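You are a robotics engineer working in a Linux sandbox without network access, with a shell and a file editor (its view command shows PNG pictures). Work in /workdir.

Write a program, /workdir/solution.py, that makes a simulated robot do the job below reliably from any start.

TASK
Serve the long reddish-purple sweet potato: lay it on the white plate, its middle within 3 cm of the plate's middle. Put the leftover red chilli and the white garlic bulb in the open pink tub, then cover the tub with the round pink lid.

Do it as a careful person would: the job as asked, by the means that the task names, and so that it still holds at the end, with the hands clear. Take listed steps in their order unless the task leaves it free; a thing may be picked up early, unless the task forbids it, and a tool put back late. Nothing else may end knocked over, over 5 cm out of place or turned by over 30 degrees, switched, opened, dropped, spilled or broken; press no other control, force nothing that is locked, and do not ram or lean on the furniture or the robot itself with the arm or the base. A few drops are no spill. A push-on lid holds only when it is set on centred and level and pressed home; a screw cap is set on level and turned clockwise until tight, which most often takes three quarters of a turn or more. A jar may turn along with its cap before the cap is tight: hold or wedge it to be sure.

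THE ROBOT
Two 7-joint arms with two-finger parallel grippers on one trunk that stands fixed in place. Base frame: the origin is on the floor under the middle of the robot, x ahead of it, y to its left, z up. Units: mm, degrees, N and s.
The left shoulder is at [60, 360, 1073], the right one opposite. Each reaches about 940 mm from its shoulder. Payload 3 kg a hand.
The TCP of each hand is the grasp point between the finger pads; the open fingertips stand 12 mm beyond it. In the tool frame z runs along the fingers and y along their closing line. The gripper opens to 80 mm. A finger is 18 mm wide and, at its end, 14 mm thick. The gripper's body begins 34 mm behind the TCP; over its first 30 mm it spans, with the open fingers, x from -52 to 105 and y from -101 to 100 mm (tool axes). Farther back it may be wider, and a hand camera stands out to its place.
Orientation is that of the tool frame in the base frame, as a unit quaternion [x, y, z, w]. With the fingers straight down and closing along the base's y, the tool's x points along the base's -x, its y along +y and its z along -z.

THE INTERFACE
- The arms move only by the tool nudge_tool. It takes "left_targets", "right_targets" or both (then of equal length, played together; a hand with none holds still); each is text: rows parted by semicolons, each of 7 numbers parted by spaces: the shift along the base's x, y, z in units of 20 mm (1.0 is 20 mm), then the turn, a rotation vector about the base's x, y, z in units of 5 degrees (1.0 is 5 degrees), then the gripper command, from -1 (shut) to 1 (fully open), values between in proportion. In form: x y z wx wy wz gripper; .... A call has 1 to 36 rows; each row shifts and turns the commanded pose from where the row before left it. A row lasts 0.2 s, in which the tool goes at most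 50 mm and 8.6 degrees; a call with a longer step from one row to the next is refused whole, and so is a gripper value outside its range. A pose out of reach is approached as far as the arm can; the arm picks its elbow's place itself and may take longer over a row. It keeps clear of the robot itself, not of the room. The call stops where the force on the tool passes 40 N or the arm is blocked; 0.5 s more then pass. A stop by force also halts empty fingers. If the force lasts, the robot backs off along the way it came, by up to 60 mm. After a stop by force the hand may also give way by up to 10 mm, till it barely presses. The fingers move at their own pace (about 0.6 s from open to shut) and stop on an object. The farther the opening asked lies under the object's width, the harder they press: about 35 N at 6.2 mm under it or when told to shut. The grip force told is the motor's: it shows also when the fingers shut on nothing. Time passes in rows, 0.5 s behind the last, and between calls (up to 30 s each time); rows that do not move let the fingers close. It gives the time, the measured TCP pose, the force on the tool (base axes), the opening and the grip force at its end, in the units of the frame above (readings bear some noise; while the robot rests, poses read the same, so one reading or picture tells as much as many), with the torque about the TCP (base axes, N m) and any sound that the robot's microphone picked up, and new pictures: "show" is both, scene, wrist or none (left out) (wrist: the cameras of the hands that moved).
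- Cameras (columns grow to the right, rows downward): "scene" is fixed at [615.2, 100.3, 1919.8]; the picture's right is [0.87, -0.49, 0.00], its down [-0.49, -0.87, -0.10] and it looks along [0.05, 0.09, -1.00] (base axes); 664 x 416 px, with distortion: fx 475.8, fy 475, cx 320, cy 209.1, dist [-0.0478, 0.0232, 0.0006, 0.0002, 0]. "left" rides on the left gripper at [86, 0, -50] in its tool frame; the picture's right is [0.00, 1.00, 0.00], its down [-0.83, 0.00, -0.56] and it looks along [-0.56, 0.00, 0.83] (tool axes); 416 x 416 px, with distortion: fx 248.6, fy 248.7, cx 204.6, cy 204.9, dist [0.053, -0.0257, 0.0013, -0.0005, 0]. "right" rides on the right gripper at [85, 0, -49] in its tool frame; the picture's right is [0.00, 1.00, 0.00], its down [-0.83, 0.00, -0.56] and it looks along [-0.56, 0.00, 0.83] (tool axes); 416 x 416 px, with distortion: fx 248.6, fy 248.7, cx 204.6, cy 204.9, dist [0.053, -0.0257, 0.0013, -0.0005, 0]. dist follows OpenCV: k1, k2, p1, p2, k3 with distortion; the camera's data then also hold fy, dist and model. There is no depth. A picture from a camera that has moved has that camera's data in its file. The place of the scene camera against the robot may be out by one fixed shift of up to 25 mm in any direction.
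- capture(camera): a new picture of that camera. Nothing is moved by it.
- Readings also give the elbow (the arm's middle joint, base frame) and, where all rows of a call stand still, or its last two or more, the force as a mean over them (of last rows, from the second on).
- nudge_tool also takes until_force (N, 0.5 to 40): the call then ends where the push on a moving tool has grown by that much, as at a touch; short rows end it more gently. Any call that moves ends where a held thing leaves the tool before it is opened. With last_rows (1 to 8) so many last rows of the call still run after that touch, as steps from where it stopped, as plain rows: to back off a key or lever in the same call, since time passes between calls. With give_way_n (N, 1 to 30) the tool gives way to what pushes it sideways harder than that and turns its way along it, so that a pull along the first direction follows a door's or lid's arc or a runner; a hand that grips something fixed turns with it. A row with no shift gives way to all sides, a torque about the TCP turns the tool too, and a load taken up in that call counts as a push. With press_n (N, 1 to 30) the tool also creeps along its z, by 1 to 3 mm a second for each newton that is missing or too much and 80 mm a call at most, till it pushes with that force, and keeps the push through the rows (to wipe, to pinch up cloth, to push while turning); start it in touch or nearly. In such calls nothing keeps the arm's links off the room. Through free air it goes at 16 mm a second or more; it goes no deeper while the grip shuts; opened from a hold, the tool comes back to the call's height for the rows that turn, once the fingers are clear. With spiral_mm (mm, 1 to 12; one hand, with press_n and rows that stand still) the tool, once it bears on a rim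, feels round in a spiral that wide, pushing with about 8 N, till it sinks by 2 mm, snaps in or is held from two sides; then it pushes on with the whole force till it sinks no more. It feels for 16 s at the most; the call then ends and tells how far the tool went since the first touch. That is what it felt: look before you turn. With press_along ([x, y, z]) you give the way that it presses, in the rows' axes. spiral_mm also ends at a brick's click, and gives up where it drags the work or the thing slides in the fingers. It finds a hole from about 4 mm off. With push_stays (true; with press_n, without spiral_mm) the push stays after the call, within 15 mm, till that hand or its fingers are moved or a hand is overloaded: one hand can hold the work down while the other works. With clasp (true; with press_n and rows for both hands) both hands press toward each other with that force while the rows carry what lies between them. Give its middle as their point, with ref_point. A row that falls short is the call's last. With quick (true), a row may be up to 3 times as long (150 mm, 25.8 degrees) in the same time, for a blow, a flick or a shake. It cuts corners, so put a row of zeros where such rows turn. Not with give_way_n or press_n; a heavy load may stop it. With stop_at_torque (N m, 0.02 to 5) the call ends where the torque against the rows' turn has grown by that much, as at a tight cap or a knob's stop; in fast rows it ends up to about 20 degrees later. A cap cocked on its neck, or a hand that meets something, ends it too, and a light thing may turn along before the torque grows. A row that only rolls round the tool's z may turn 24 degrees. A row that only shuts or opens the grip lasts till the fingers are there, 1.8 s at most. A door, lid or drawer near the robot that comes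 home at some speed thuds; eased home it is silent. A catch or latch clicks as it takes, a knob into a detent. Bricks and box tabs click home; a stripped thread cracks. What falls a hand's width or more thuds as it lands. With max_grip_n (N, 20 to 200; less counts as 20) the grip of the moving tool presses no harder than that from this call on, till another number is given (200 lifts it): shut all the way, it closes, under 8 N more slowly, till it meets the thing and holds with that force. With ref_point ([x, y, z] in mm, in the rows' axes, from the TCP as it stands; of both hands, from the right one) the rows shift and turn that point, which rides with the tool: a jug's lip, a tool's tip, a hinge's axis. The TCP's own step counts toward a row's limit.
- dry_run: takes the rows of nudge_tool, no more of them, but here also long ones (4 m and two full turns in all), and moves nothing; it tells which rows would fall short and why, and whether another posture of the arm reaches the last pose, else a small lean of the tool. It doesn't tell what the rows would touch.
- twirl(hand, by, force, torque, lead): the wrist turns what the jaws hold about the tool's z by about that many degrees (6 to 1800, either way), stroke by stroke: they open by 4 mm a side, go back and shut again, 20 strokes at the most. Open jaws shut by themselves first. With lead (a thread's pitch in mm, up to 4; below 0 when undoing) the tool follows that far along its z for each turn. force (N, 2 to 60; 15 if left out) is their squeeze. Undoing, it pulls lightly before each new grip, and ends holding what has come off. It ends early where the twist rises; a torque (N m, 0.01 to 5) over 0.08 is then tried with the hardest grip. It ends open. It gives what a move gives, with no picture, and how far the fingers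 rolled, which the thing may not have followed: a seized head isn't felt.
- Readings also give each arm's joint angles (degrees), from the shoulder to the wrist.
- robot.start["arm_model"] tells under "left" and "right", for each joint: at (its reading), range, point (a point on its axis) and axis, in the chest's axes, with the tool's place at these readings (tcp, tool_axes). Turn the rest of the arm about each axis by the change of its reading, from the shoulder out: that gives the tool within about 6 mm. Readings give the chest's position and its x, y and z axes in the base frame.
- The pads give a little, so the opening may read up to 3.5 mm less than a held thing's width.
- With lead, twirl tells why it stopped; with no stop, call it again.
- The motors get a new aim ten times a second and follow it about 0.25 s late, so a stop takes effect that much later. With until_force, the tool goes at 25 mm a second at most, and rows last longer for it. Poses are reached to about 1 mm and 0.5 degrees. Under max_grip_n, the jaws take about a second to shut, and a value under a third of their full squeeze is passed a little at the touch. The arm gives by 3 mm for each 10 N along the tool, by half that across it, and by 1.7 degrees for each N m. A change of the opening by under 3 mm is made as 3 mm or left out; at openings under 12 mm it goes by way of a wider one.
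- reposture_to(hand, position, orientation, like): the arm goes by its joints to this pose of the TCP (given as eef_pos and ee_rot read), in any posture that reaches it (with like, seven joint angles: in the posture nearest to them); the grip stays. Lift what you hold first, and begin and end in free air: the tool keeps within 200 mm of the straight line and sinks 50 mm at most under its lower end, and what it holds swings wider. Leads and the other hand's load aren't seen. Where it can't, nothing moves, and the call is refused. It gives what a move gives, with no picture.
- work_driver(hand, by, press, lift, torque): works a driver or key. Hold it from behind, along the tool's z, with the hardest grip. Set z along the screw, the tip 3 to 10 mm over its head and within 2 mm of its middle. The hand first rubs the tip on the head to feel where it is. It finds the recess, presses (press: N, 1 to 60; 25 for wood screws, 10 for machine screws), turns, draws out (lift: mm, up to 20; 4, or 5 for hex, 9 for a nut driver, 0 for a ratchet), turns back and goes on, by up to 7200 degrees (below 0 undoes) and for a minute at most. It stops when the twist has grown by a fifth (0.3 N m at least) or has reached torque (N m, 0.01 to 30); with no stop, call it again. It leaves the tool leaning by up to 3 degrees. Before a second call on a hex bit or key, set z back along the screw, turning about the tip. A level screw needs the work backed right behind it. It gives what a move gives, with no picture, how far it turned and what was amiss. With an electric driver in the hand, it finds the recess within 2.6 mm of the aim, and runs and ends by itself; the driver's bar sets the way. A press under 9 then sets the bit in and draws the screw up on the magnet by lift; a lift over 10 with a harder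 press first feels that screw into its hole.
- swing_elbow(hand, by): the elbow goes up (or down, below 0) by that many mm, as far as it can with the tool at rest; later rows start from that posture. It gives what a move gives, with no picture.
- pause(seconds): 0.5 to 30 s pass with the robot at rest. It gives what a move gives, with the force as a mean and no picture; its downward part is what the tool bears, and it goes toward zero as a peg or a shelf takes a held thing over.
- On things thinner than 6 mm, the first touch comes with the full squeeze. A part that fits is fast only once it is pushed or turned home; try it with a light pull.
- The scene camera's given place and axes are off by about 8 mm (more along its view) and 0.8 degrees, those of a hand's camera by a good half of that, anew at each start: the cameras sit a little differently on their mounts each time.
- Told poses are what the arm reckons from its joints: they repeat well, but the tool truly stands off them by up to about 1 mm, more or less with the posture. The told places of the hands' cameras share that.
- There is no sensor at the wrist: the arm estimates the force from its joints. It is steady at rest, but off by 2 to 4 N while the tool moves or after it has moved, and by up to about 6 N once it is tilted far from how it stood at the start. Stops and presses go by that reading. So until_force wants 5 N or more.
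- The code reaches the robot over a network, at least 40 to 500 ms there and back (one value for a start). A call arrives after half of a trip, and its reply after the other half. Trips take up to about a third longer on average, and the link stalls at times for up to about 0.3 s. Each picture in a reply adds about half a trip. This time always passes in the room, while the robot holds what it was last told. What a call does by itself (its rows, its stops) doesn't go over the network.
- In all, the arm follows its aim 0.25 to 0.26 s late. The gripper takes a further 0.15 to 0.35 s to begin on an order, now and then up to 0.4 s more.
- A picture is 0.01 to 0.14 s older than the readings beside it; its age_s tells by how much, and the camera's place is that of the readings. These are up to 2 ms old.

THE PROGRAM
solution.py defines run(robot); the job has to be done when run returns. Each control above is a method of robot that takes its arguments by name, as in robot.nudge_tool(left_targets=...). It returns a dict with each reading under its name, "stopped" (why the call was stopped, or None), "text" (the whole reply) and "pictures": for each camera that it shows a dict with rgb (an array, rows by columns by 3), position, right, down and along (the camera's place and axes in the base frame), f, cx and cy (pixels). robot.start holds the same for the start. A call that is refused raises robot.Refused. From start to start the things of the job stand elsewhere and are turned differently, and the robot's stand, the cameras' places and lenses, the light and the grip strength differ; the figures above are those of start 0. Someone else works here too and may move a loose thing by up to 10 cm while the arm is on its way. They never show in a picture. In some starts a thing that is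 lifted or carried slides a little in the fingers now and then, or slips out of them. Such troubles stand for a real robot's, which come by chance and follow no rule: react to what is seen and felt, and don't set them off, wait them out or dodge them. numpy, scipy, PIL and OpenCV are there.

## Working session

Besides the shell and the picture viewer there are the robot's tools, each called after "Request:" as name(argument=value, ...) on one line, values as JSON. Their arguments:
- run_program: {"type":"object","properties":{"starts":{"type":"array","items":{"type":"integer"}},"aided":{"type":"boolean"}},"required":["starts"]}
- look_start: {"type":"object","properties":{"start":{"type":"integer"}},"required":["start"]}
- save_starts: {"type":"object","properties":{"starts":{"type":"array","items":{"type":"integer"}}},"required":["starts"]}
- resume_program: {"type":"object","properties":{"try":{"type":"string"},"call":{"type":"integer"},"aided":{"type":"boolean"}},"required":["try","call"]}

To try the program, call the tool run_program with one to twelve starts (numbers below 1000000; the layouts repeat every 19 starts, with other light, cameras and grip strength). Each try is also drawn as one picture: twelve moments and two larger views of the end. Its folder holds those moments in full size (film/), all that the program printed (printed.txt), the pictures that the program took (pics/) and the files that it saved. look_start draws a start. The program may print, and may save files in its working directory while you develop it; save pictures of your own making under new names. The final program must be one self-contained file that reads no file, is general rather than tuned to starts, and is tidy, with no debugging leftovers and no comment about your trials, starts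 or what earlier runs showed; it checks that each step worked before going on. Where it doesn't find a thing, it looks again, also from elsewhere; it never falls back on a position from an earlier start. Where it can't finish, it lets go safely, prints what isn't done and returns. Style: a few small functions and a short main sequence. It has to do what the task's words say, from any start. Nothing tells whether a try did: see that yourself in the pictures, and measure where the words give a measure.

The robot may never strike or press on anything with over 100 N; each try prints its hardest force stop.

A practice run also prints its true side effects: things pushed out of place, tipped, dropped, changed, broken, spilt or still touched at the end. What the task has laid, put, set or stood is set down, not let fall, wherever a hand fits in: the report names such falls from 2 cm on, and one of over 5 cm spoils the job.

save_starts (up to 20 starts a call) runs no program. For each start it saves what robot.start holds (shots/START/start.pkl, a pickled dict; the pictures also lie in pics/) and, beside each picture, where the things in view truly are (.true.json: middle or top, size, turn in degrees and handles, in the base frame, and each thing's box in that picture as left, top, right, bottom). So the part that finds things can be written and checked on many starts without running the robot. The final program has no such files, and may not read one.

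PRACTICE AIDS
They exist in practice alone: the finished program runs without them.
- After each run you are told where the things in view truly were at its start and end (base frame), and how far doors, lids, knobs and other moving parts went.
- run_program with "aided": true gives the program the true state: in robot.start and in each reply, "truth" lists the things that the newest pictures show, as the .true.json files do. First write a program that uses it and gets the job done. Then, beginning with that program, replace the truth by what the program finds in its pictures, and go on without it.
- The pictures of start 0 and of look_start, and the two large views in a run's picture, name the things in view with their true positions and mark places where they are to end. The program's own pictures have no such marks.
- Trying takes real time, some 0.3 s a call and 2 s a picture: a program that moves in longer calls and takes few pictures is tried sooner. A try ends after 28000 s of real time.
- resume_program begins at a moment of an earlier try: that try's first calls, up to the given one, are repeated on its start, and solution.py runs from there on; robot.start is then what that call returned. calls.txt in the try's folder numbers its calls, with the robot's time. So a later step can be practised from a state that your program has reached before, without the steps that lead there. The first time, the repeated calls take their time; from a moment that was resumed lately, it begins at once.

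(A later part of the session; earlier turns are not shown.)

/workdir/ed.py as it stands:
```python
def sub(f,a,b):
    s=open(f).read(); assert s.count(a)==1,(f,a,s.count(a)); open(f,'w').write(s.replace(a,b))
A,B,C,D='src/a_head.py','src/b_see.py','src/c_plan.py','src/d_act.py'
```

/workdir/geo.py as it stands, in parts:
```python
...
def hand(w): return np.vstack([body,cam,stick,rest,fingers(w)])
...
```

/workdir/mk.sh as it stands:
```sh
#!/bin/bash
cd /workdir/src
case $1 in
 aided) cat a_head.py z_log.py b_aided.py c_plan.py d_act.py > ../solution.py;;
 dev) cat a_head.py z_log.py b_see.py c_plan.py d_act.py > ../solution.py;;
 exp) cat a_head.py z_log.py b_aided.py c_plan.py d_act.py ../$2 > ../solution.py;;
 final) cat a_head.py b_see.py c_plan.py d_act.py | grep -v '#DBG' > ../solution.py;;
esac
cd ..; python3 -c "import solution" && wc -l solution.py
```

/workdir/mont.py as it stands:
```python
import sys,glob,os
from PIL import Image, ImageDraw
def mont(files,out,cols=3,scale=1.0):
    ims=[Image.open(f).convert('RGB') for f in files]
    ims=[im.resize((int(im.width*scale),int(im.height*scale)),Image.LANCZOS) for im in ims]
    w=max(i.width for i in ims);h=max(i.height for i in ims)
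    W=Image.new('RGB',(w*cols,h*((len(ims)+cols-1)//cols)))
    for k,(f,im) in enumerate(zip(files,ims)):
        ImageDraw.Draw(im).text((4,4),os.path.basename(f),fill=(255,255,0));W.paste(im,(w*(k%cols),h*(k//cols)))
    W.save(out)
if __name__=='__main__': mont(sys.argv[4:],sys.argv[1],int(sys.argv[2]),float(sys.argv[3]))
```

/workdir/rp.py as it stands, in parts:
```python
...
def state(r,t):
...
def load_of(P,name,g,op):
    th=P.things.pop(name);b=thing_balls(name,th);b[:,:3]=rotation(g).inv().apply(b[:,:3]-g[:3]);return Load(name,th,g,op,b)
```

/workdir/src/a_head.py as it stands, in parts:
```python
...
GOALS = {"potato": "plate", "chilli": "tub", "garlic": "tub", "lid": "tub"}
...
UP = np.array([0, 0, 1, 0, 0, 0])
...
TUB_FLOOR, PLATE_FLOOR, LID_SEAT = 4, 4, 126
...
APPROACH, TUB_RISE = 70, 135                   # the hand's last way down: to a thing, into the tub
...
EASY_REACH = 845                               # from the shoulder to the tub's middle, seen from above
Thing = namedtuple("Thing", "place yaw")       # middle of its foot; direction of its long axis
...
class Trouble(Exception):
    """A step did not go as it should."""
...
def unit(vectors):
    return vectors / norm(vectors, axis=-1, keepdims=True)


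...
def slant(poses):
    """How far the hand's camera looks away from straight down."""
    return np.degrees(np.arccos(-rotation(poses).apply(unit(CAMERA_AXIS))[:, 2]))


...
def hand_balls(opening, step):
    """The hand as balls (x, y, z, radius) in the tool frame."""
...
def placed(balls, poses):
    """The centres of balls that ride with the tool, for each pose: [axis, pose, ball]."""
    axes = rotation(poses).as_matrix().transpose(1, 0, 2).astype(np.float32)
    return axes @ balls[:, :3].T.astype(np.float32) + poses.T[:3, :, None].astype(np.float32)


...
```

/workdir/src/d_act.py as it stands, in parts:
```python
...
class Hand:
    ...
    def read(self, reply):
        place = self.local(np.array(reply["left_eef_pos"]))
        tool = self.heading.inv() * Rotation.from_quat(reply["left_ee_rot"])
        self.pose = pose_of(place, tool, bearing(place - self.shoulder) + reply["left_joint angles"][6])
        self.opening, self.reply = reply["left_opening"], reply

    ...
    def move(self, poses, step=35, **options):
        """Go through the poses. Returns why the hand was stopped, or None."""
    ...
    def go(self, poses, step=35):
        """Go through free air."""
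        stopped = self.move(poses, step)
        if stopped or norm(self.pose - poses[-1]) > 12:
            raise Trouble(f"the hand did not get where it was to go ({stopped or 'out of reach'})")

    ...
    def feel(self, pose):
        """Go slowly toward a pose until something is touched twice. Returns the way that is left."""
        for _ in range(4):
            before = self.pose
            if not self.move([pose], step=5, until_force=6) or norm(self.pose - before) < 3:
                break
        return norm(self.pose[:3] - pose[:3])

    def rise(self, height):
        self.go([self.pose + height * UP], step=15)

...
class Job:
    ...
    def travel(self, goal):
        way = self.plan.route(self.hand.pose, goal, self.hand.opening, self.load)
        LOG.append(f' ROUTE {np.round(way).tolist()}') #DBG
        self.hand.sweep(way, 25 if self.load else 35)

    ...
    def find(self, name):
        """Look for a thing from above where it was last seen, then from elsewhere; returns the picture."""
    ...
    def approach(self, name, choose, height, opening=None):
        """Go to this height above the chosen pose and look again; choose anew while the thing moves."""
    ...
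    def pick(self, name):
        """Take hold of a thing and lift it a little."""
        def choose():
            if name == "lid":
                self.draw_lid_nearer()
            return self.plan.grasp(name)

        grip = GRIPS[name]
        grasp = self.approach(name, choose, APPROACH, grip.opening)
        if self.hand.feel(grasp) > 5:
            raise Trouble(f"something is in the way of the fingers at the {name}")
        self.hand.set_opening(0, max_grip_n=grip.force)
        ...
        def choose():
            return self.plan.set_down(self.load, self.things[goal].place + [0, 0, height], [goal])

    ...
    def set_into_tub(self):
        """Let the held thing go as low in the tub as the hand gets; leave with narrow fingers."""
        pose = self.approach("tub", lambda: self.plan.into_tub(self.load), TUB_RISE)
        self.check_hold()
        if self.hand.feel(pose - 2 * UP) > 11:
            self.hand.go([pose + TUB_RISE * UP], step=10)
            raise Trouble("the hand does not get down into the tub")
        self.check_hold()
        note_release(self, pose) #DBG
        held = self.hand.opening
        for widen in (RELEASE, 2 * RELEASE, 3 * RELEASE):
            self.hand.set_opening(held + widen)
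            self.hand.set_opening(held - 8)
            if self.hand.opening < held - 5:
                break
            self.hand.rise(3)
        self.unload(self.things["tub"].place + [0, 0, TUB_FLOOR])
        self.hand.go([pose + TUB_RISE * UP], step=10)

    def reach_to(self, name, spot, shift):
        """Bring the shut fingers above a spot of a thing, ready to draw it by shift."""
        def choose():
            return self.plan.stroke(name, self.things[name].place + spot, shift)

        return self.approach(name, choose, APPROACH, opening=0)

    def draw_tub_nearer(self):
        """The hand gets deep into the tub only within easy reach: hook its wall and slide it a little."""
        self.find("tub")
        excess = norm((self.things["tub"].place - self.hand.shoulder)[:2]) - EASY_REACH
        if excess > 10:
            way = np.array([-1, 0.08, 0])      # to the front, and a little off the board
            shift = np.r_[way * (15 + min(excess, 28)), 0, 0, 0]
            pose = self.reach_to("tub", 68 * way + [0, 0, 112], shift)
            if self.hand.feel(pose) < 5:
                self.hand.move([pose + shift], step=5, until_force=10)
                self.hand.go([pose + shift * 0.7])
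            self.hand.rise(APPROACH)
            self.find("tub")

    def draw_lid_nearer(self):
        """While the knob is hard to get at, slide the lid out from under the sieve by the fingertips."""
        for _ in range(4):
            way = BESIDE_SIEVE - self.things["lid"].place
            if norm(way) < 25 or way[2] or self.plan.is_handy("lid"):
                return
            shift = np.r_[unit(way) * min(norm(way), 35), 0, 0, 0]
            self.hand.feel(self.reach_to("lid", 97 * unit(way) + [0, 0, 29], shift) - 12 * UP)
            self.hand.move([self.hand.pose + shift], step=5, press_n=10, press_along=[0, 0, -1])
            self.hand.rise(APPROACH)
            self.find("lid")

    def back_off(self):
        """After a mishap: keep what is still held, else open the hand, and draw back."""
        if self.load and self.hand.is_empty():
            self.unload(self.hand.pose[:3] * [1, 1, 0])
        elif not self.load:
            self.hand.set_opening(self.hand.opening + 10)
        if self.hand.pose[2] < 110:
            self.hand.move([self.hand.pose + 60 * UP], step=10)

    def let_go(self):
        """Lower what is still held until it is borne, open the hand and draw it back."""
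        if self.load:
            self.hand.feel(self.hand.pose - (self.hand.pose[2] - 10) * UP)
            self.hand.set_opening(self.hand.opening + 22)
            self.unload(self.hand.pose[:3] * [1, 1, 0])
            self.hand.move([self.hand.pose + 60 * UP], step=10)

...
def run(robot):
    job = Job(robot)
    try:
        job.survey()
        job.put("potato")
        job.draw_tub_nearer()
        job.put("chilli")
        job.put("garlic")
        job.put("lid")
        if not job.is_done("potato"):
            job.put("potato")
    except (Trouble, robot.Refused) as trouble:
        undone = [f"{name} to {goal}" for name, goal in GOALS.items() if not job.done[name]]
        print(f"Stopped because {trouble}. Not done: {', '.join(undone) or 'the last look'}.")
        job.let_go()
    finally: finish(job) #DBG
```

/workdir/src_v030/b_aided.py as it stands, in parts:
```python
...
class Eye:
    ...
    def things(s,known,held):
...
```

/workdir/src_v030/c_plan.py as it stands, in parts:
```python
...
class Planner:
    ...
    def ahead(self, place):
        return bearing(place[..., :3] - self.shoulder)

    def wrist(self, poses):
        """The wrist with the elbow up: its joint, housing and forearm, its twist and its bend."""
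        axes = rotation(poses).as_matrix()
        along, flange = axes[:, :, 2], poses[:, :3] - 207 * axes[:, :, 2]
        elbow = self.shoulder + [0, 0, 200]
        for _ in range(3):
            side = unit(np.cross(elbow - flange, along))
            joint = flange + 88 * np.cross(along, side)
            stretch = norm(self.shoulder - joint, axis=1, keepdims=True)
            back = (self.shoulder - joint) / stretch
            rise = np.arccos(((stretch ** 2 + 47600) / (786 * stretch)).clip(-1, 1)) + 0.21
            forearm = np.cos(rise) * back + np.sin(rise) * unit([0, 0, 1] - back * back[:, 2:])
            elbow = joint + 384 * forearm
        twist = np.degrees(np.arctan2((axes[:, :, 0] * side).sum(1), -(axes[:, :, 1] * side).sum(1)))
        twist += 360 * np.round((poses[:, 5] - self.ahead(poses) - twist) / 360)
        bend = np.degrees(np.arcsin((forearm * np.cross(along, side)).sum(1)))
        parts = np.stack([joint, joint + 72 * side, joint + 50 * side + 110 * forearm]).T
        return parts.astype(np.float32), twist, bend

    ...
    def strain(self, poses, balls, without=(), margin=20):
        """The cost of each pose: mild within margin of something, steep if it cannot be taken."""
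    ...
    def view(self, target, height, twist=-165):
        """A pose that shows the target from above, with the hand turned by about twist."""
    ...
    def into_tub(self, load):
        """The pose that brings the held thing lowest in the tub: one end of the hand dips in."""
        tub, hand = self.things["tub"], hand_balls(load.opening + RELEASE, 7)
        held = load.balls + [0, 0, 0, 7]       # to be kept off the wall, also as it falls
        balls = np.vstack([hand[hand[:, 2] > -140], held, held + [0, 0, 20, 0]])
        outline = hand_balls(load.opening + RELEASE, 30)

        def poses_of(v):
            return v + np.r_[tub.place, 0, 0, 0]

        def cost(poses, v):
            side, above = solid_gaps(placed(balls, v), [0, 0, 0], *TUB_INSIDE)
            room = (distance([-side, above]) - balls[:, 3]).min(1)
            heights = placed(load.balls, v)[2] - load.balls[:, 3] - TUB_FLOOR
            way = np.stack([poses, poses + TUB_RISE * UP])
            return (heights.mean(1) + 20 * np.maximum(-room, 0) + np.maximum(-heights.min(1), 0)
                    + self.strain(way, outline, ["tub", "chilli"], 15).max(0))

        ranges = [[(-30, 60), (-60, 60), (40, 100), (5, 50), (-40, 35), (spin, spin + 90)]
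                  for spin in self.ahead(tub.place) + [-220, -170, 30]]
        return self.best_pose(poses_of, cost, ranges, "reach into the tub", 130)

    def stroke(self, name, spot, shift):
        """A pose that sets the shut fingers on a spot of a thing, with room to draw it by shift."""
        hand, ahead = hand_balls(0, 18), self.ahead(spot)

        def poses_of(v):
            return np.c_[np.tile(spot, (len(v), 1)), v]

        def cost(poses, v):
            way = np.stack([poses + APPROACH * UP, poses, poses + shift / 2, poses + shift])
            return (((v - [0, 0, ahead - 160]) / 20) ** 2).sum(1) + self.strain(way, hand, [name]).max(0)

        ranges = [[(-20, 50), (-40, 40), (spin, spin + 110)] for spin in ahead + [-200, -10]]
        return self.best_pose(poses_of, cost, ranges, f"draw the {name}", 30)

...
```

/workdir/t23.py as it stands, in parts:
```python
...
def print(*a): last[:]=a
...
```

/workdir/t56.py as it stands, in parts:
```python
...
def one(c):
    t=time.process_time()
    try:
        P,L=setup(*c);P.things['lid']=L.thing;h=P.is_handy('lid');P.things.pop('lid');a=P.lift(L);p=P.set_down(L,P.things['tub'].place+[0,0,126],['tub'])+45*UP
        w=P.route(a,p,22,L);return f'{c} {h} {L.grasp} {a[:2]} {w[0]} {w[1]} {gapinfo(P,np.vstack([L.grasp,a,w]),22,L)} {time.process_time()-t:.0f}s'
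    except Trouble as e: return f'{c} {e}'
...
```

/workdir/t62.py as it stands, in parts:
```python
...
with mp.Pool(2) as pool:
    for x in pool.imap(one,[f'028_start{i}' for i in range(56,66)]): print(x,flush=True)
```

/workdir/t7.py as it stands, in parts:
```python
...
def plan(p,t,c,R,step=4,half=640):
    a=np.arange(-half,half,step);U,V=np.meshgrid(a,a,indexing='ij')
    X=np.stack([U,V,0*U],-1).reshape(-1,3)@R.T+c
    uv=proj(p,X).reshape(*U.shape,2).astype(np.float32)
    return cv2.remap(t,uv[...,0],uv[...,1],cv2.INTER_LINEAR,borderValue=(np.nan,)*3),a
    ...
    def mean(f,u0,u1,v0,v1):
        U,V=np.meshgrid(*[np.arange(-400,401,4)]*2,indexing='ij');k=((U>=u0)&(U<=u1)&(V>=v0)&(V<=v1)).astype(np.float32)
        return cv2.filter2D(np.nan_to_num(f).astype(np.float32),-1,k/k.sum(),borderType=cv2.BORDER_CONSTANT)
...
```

```bash
cd /workdir; cut -c1-150 runs/031_start104/calls.txt | sed -n '1,3p;45,100p'; ls runs/031_start104/pics/*.png | tr '\n' ' ' | sed 's#runs/031_start104/pics/##g'; python3 mont.py m.png 4 0.75 $(ls runs/031_start104/pics/*.png | sed -n '13,24p')
```

```text
1 0.1 s capture
2 16.4 s nudge_tool
3 16.6 s capture
45 90.5 s swing_elbow
46 90.6 s capture
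47 92.2 s nudge_tool
48 93.2 s swing_elbow
49 95.0 s nudge_tool
50 95.1 s capture
51 100.2 s nudge_tool
52 102.6 s nudge_tool
53 103.5 s swing_elbow
54 103.7 s capture
55 105.4 s nudge_tool
56 108.8 s nudge_tool
57 111.3 s nudge_tool
58 112.1 s nudge_tool
59 113.8 s nudge_tool
60 114.8 s nudge_tool
61 115.8 s swing_elbow
62 117.6 s nudge_tool
63 117.8 s capture
64 121.9 s nudge_tool
65 126.6 s nudge_tool
66 127.5 s swing_elbow
67 130.2 s nudge_tool
68 131.1 s swing_elbow
69 131.3 s capture
70 132.3 s nudge_tool
71 136.0 s nudge_tool
72 138.6 s nudge_tool
73 140.1 s nudge_tool
74 145.4 s nudge_tool
75 146.4 s swing_elbow
76 148.6 s nudge_tool
77 149.6 s swing_elbow
78 151.8 s nudge_tool
79 152.7 s swing_elbow
80 152.8 s capture
81 154.0 s nudge_tool
82 160.2 s nudge_tool
83 162.3 s nudge_tool
84 165.2 s nudge_tool
85 168.7 s nudge_tool
86 170.0 s nudge_tool
87 170.9 s swing_elbow
88 173.0 s nudge_tool
89 173.1 s capture
90 176.2 s nudge_tool
91 180.9 s nudge_tool
92 181.8 s swing_elbow
93 183.8 s nudge_tool
94 184.8 s swing_elbow
95 184.9 s capture
96 186.7 s nudge_tool
97 190.3 s nudge_tool
98 192.3 s nudge_tool
99 193.6 s nudge_tool
100 200.1 s nudge_tool
000_left.png 000_right.png 000_scene.png 001_scene.png 004_scene.png 007_left.png 013_left.png 019_left.png 023_left.png 028_left.png 037_left.png 048_left.png 052_left.png 057_left.png 062_left.png 067_left.png 078_left.png 086_left.png 099_left.png 110_left.png 117_left.png 128_left.png 138_left.png 143_left.png 147_left.png 151_left.png 156_left.png 160_left.png 164_left.png 
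```

View /workdir/m.png

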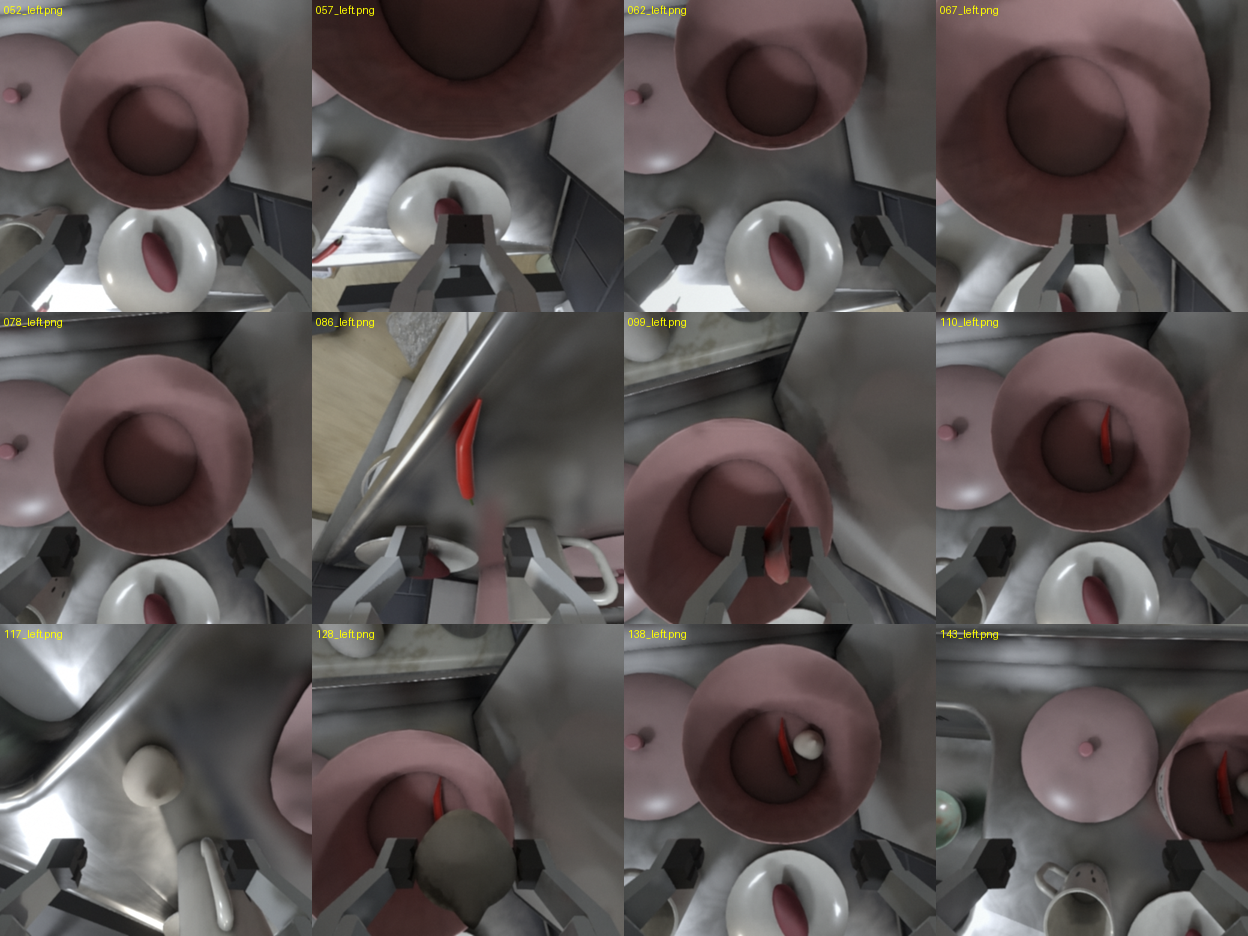

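```bash
cd /workdir && python3 mont.py m.png 4 0.75 $(ls runs/031_start102/pics/*.png | sed -n '13,24p'); for r in 030_start83 030_start79 030_start57 028_start64; do echo $r; grep "   tub" runs/$r/log.txt | tail -4 | tr -s ' ' | tr '\n' ';'; echo; grep -B3 -m1 "^ REL" runs/$r/log.txt | cut -c1-175; done
```

```text
030_start83
 tub [337.3 162.8 0. ] 0 moved 0.9; tub [314.3 162.4 0. ] 0 moved 23.0; tub [305.7 156.2 0. ] 0 moved 10.6; tub [306.9 157.2 0. ] 0 moved 1.6;
 PIC 13 left
149.6 move [ 338.1  120.6  197.3   26.8  -21.4 -156.2] err [ 0.5  0.1  0.1  0.  -0.1  0.1] F [1.1, 0.5, 2.2] q [  12.   61.   24.   41.  -12.   48. -133.] op 13.5 
156.0 move [ 337.9  120.7   60.9   26.8  -21.5 -156.2] err [ 0.3  0.2  0.7  0.  -0.2  0. ] F [2.3, 0.6, 3.4] q [  11.   68.   23.   48.  -13.   34. -134.] op 13.5 
 REL
030_start79
 tub [340.2 159.5 0. ] 0 moved 0.6; tub [318.1 159. 0. ] 0 moved 22.1; tub [309.9 158.6 0. ] 0 moved 8.2; tub [310.7 160.4 0. ] 0 moved 2.0;
157.2 move [ 333.8  113.3  200.1   22.7  -29.2 -178.2] err [-0.3  0.3  0.   0.2  0.3 -0.2] F [2.5, -0.6, -0.9] q [  12.   59.   21.   42.    3.   49. -162.] op 12.9 
160.9 move [ 334.2  113.   137.    22.6  -29.2 -178.2] err [ 0.1  0.  73.9  0.   0.3 -0.2] F [0.9, -2.4, -0.5] q [  11.   61.   22.   48.    3.   41. -164.] op 12.9 stopped in
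164.7 move [ 334.4  113.5   63.7   22.4  -29.9 -178.1] err [ 0.3  0.5  0.6 -0.1 -0.4 -0.1] F [3.0, -1.0, 0.4] q [  10.   67.   23.   49.    3.   35. -167.] op 12.9 
 REL
030_start57
 tub [338.7 160. 0. ] 0 moved 0.8; tub [316.3 159.1 0. ] -0 moved 22.4; tub [316.8 159.7 0. ] 0 moved 0.8; tub [314.8 161.3 0. ] -0 moved 2.7;
 PIC 13 left
133.6 move [ 361.7  164.9  200.3   37.1   -0.8 -227.5] err [-0.1  0.3  0.5 -0.1 -0.2  0. ] F [-0.8, -0.9, -0.1] q [  14.   60.   18.   40.  -35.   48. -193.] op 13.8 
139.8 move [ 362.4  164.2   63.9   37.    -0.2 -227.7] err [ 0.6 -0.4  1.1 -0.2  0.4 -0.2] F [-2.6, -0.5, 2.7] q [  14.   68.   14.   45.  -39.   36. -187.] op 13.8 
 REL
028_start64
 tub [338.8 160.6 0. ] 0 moved 1.4; tub [316.6 158.4 0. ] 0 moved 22.3; tub [312.9 159.1 0. ] -0 moved 3.8; tub [314.2 157. 0. ] 0 moved 2.5;
 PIC 14 left
164.5 move [ 342.2  112.7  197.6   26.   -29.4 -176.6] err [-0.1 -0.1 -0.2 -0.2  0.  -0.2] F [0.0, -0.2, -0.2] q [  13.   60.   18.   41.    5.   45. -162.] op 13.9 
170.9 move [ 342.7  112.6   62.5   26.   -29.7 -176.3] err [ 0.4 -0.2  1.7 -0.2 -0.2  0.2] F [-0.4, -0.3, 4.0] q [  12.   68.   20.   47.    5.   32. -166.] op 13.9 
 REL
```

View /workdir/m.png

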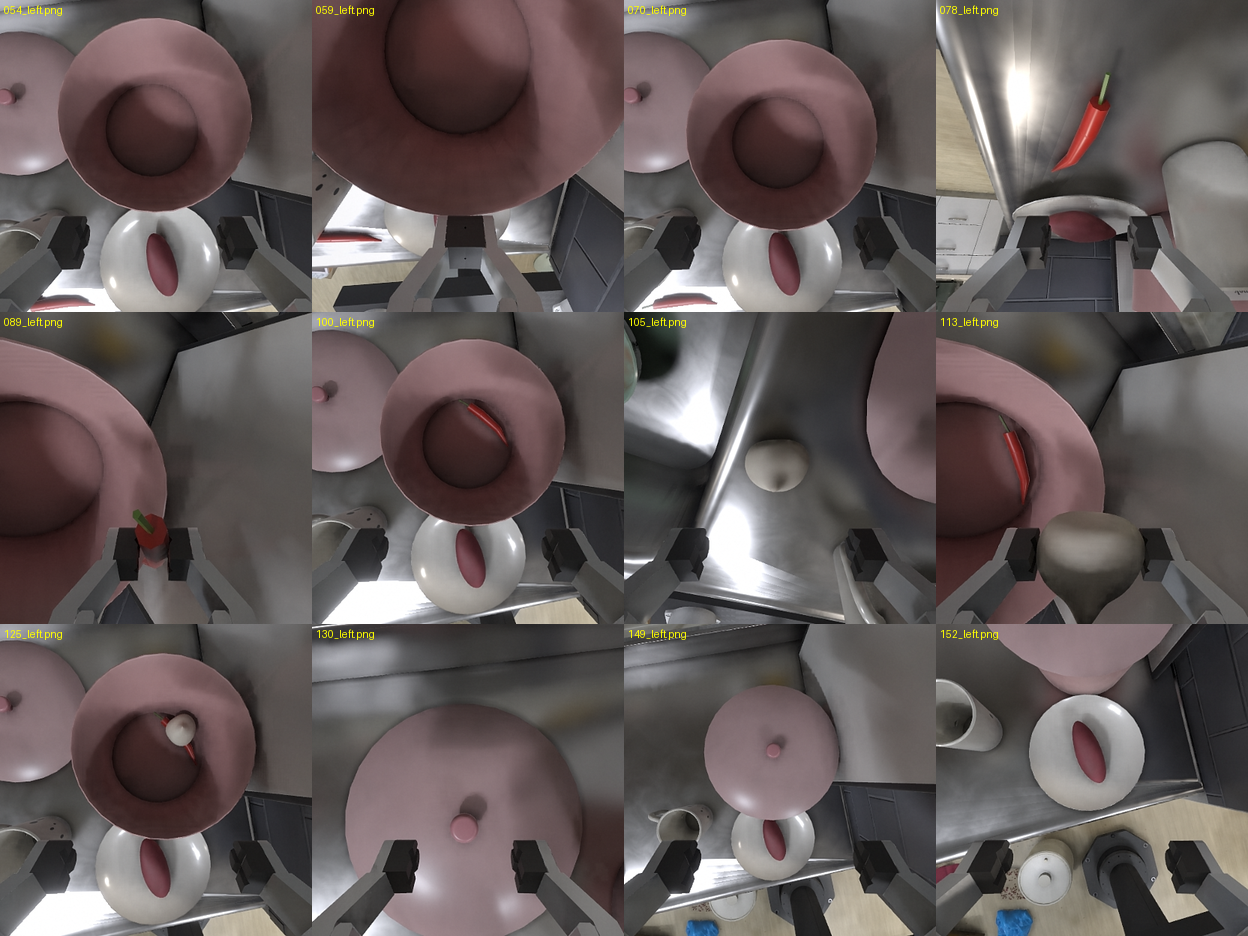

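```bash
cd /workdir && python3 - <<'E'
exec(open('ed.py').read())
sub(C,'''        held = load.balls + [0, 0, 0, 7]       # to be kept off the wall, also as it falls
''','''        held = load.balls.copy()
        held[:, 3] += FAN * norm(held[:, :3], axis=1)      # a trailing end may be bent or askew
''')
sub(C,'''            heights = placed(load.balls, v)[2] - load.balls[:, 3] - TUB_FLOOR
''','''            heights = placed(held, v)[2] - TUB_FLOOR
''')
sub(C,'''            return (heights.mean(1) + 20 * np.maximum(-room, 0) + np.maximum(-heights.min(1), 0)
''','''            return (heights.mean(1) + 20 * np.maximum(-room, 0) + 2 * (held[:, 3] - heights).max(1).clip(0)
''')
sub(C,'"reach into the tub", 130)','"reach into the tub", ROUNDS)')
sub(C,'''        hand, ahead = hand_balls(0, 18), self.ahead(spot)
''','''        hand, ahead = hand_balls(0, 18), self.ahead(spot)
        body = hand[hand[:, 2] < -30]
''')
sub(C,'''            return (((v - [0, 0, ahead - 160]) / 20) ** 2).sum(1) + self.strain(way, hand, [name]).max(0)
''','''            return ((((v - [0, 0, ahead - 160]) / 20) ** 2).sum(1) + self.strain(way, hand, [name]).max(0)
                    + self.strain(poses, body, margin=6))
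''')
sub(C,'''    def wrist(self, poses):''','''    def overreach(self):
        """How far the tub stands beyond the reach within which the hand gets deep into it."""
        return norm((self.things["tub"].place - self.shoulder)[:2]) - EASY_REACH

    def wrist(self, poses):''')
s=open(D).read()
a=s.index("    def draw_tub_nearer");b=s.index("    def draw_lid_nearer")
s=s[:a]+'''    def draw_tub_nearer(self):
        """While the open tub is beyond easy reach, hook its wall and slide it toward the front."""
        for _ in range(4):
            if self.plan.overreach() < 10 or self.things["lid"].place[2]:
                return
            way = np.array([-1, 0.08, 0])      # a little off the board, too
            shift = np.r_[way * (13 + min(self.plan.overreach(), 50)), 0, 0, 0]
            pose = self.reach_to("tub", 68 * way + [0, 0, 112], shift)
            if self.hand.feel(pose) < 5:
                self.hand.move([pose + shift], step=5, until_force=10)
                self.hand.go([self.hand.pose - 12 * unit(shift)])
            self.hand.rise(APPROACH)
            self.find("tub")

'''+s[b:]
open(D,'w').write(s)
sub(D,'''        pose = self.approach("tub", lambda: self.plan.into_tub(self.load), TUB_RISE)
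''','''        def choose():
            if self.plan.overreach() > 20:
                self.travel(self.load.grasp + 45 * UP)
                self.let_go()
                raise Trouble("the tub has to be drawn nearer first")
            return self.plan.into_tub(self.load)

        pose = self.approach("tub", choose, TUB_RISE)
''')
sub(D,'''        if not self.load:
            self.pick(name)
        elif''','''        if not self.load:
            if GOALS[name] == "tub":
                self.draw_tub_nearer()
            self.pick(name)
        elif''')
sub(D,'''        job.draw_tub_nearer()
''','')
E
cat > t61.py <<'E'
exec(open('rp.py').read())
import multiprocessing as mp
def one(r):
    global FAN,ROUNDS
    P,poses=state(r,0)
    t,g,op,_=[p for p in poses if 9<p[2]<16 and p[1][2]<25][0]
    P,_=state(r,t);ld=load_of(P,'chilli',g,op);o=[]
    if norm((P.shoulder-[337,159,0])[:2])>855: P.things['tub']=Thing(np.array([314,160,0.]),0)
    for FAN,ROUNDS in ((.1,130),(.15,130),(.2,130),(.15,260)):
        t=time.process_time();p=P.into_tub(ld);z=placed(ld.balls,p[None])[2,0]-ld.balls[:,3]-4
        o.append(f"{p[5]:.0f} {z.min():.0f} {z.mean():.0f}")
    return r+' '+re.sub(' +',' ',' | '.join(o))+f' {time.process_time()-t:.0f}s'
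with mp.Pool(2) as pool:
    for x in pool.imap(one,[f'028_start{i}' for i in (56,57,58,59,60,61,64,65)]+['029_start66','029_start69','030_start75','030_start57','030_start79','030_start83']): print(x,flush=True)
E
timeout 560 python3 t61.py
```

```text
028_start56 -226 11 38 | -225 12 39 | -178 14 40 | -226 12 39 4s
028_start57 -155 7 36 | -156 10 40 | -159 14 43 | -156 10 40 4s
028_start58 -229 9 33 | -228 10 33 | -227 13 36 | -229 10 33 4s
028_start59 92 7 33 | 93 10 37 | 93 14 41 | 93 10 37 4s
028_start60 -228 8 35 | -227 10 37 | -226 13 40 | -227 10 37 4s
028_start61 -203 11 34 | -208 12 35 | -220 14 36 | -212 12 35 4s
028_start64 -157 7 34 | -179 10 37 | -180 13 41 | -178 10 37 3s
028_start65 -235 7 32 | -235 10 36 | -235 13 40 | -235 10 36 4s
029_start66 94 8 36 | -227 10 36 | -226 13 40 | -227 10 36 3s
029_start69 82 12 33 | -233 13 32 | -224 13 33 | -233 13 32 4s
030_start75 -227 10 38 | -226 12 40 | -179 13 40 | -226 12 40 3s
030_start57 -228 7 34 | -227 10 37 | -225 14 40 | -227 10 37 4s
030_start79 -154 7 35 | -155 10 39 | -182 14 42 | -155 10 39 4s
030_start83 -152 7 37 | -186 10 40 | -184 14 42 | -185 10 40 4s
```

```bash
cd /workdir && python3 - <<'E'
exec(open('ed.py').read())
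sub(C,"held[:, 3] += FAN * norm(held[:, :3], axis=1)      # a trailing","held[:, 3] += norm(held[:, :3], axis=1) / 10       # a trailing")
sub(C,"ROUNDS)","130)")
E
cat > t64.py <<'E'
exec(open('rp.py').read())
for r in ('028_start57','028_start62','028_start61','029_start69'):
    P,_=state(r,60);o=[]
    for xy in ((337,159),(370,160),(400,150),(425,160),(437,145),(430,170)):
        P.things['tub']=Thing(np.array([*xy,0.]),0);way=np.array([-1,.08,0]);e=P.overreach()
        if e<10: o.append(f'{e:.0f}');continue
        try: o.append(f"{e:.0f} {P.stroke('tub',P.things['tub'].place+68*way+[0,0,112],np.r_[way*(13+min(e,50)),0,0,0])[3:].round()}")
        except Trouble as t: o.append('X')
        try: o[-1]+=f" view {slant(P.view(P.things['tub'].place,340)[None])[0]:.0f}"
        except Trouble as t: o[-1]+=' noview'
    print(r,re.sub(' +',' ',' | '.join(o)))
E
python3 t64.py; ./mk.sh dev
```

```text
028_start57 28 [ 7. -3. -182.] view 2 | 59 [ 14. -6. -181.] view 4 | 91 [ 24. -6. -181.] view 3 | 111 [ 32. -4. -183.] view 3 | 127 [ 38. -8. -192.] view 4 | 113 [ 32. -5. -185.] view 3
028_start62 -18 | 13 [ 9. -0. -182.] view 4 | 44 [ 17. 0. -182.] view 3 | 65 [ 23. 0. -181.] view 3 | 81 [ 26. -1. -181.] view 4 | 66 [ 25. 0. -180.] view 3
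028_start61 -62 | -32 | -1 | 19 [ 23. 0. -182.] view 3 | 36 [ 26. -1. -182.] view 4 | 20 [ 25. -0. -181.] view 3
029_start69 -242 | -210 | -179 | -157 | -142 | -154
1061 solution.py
```

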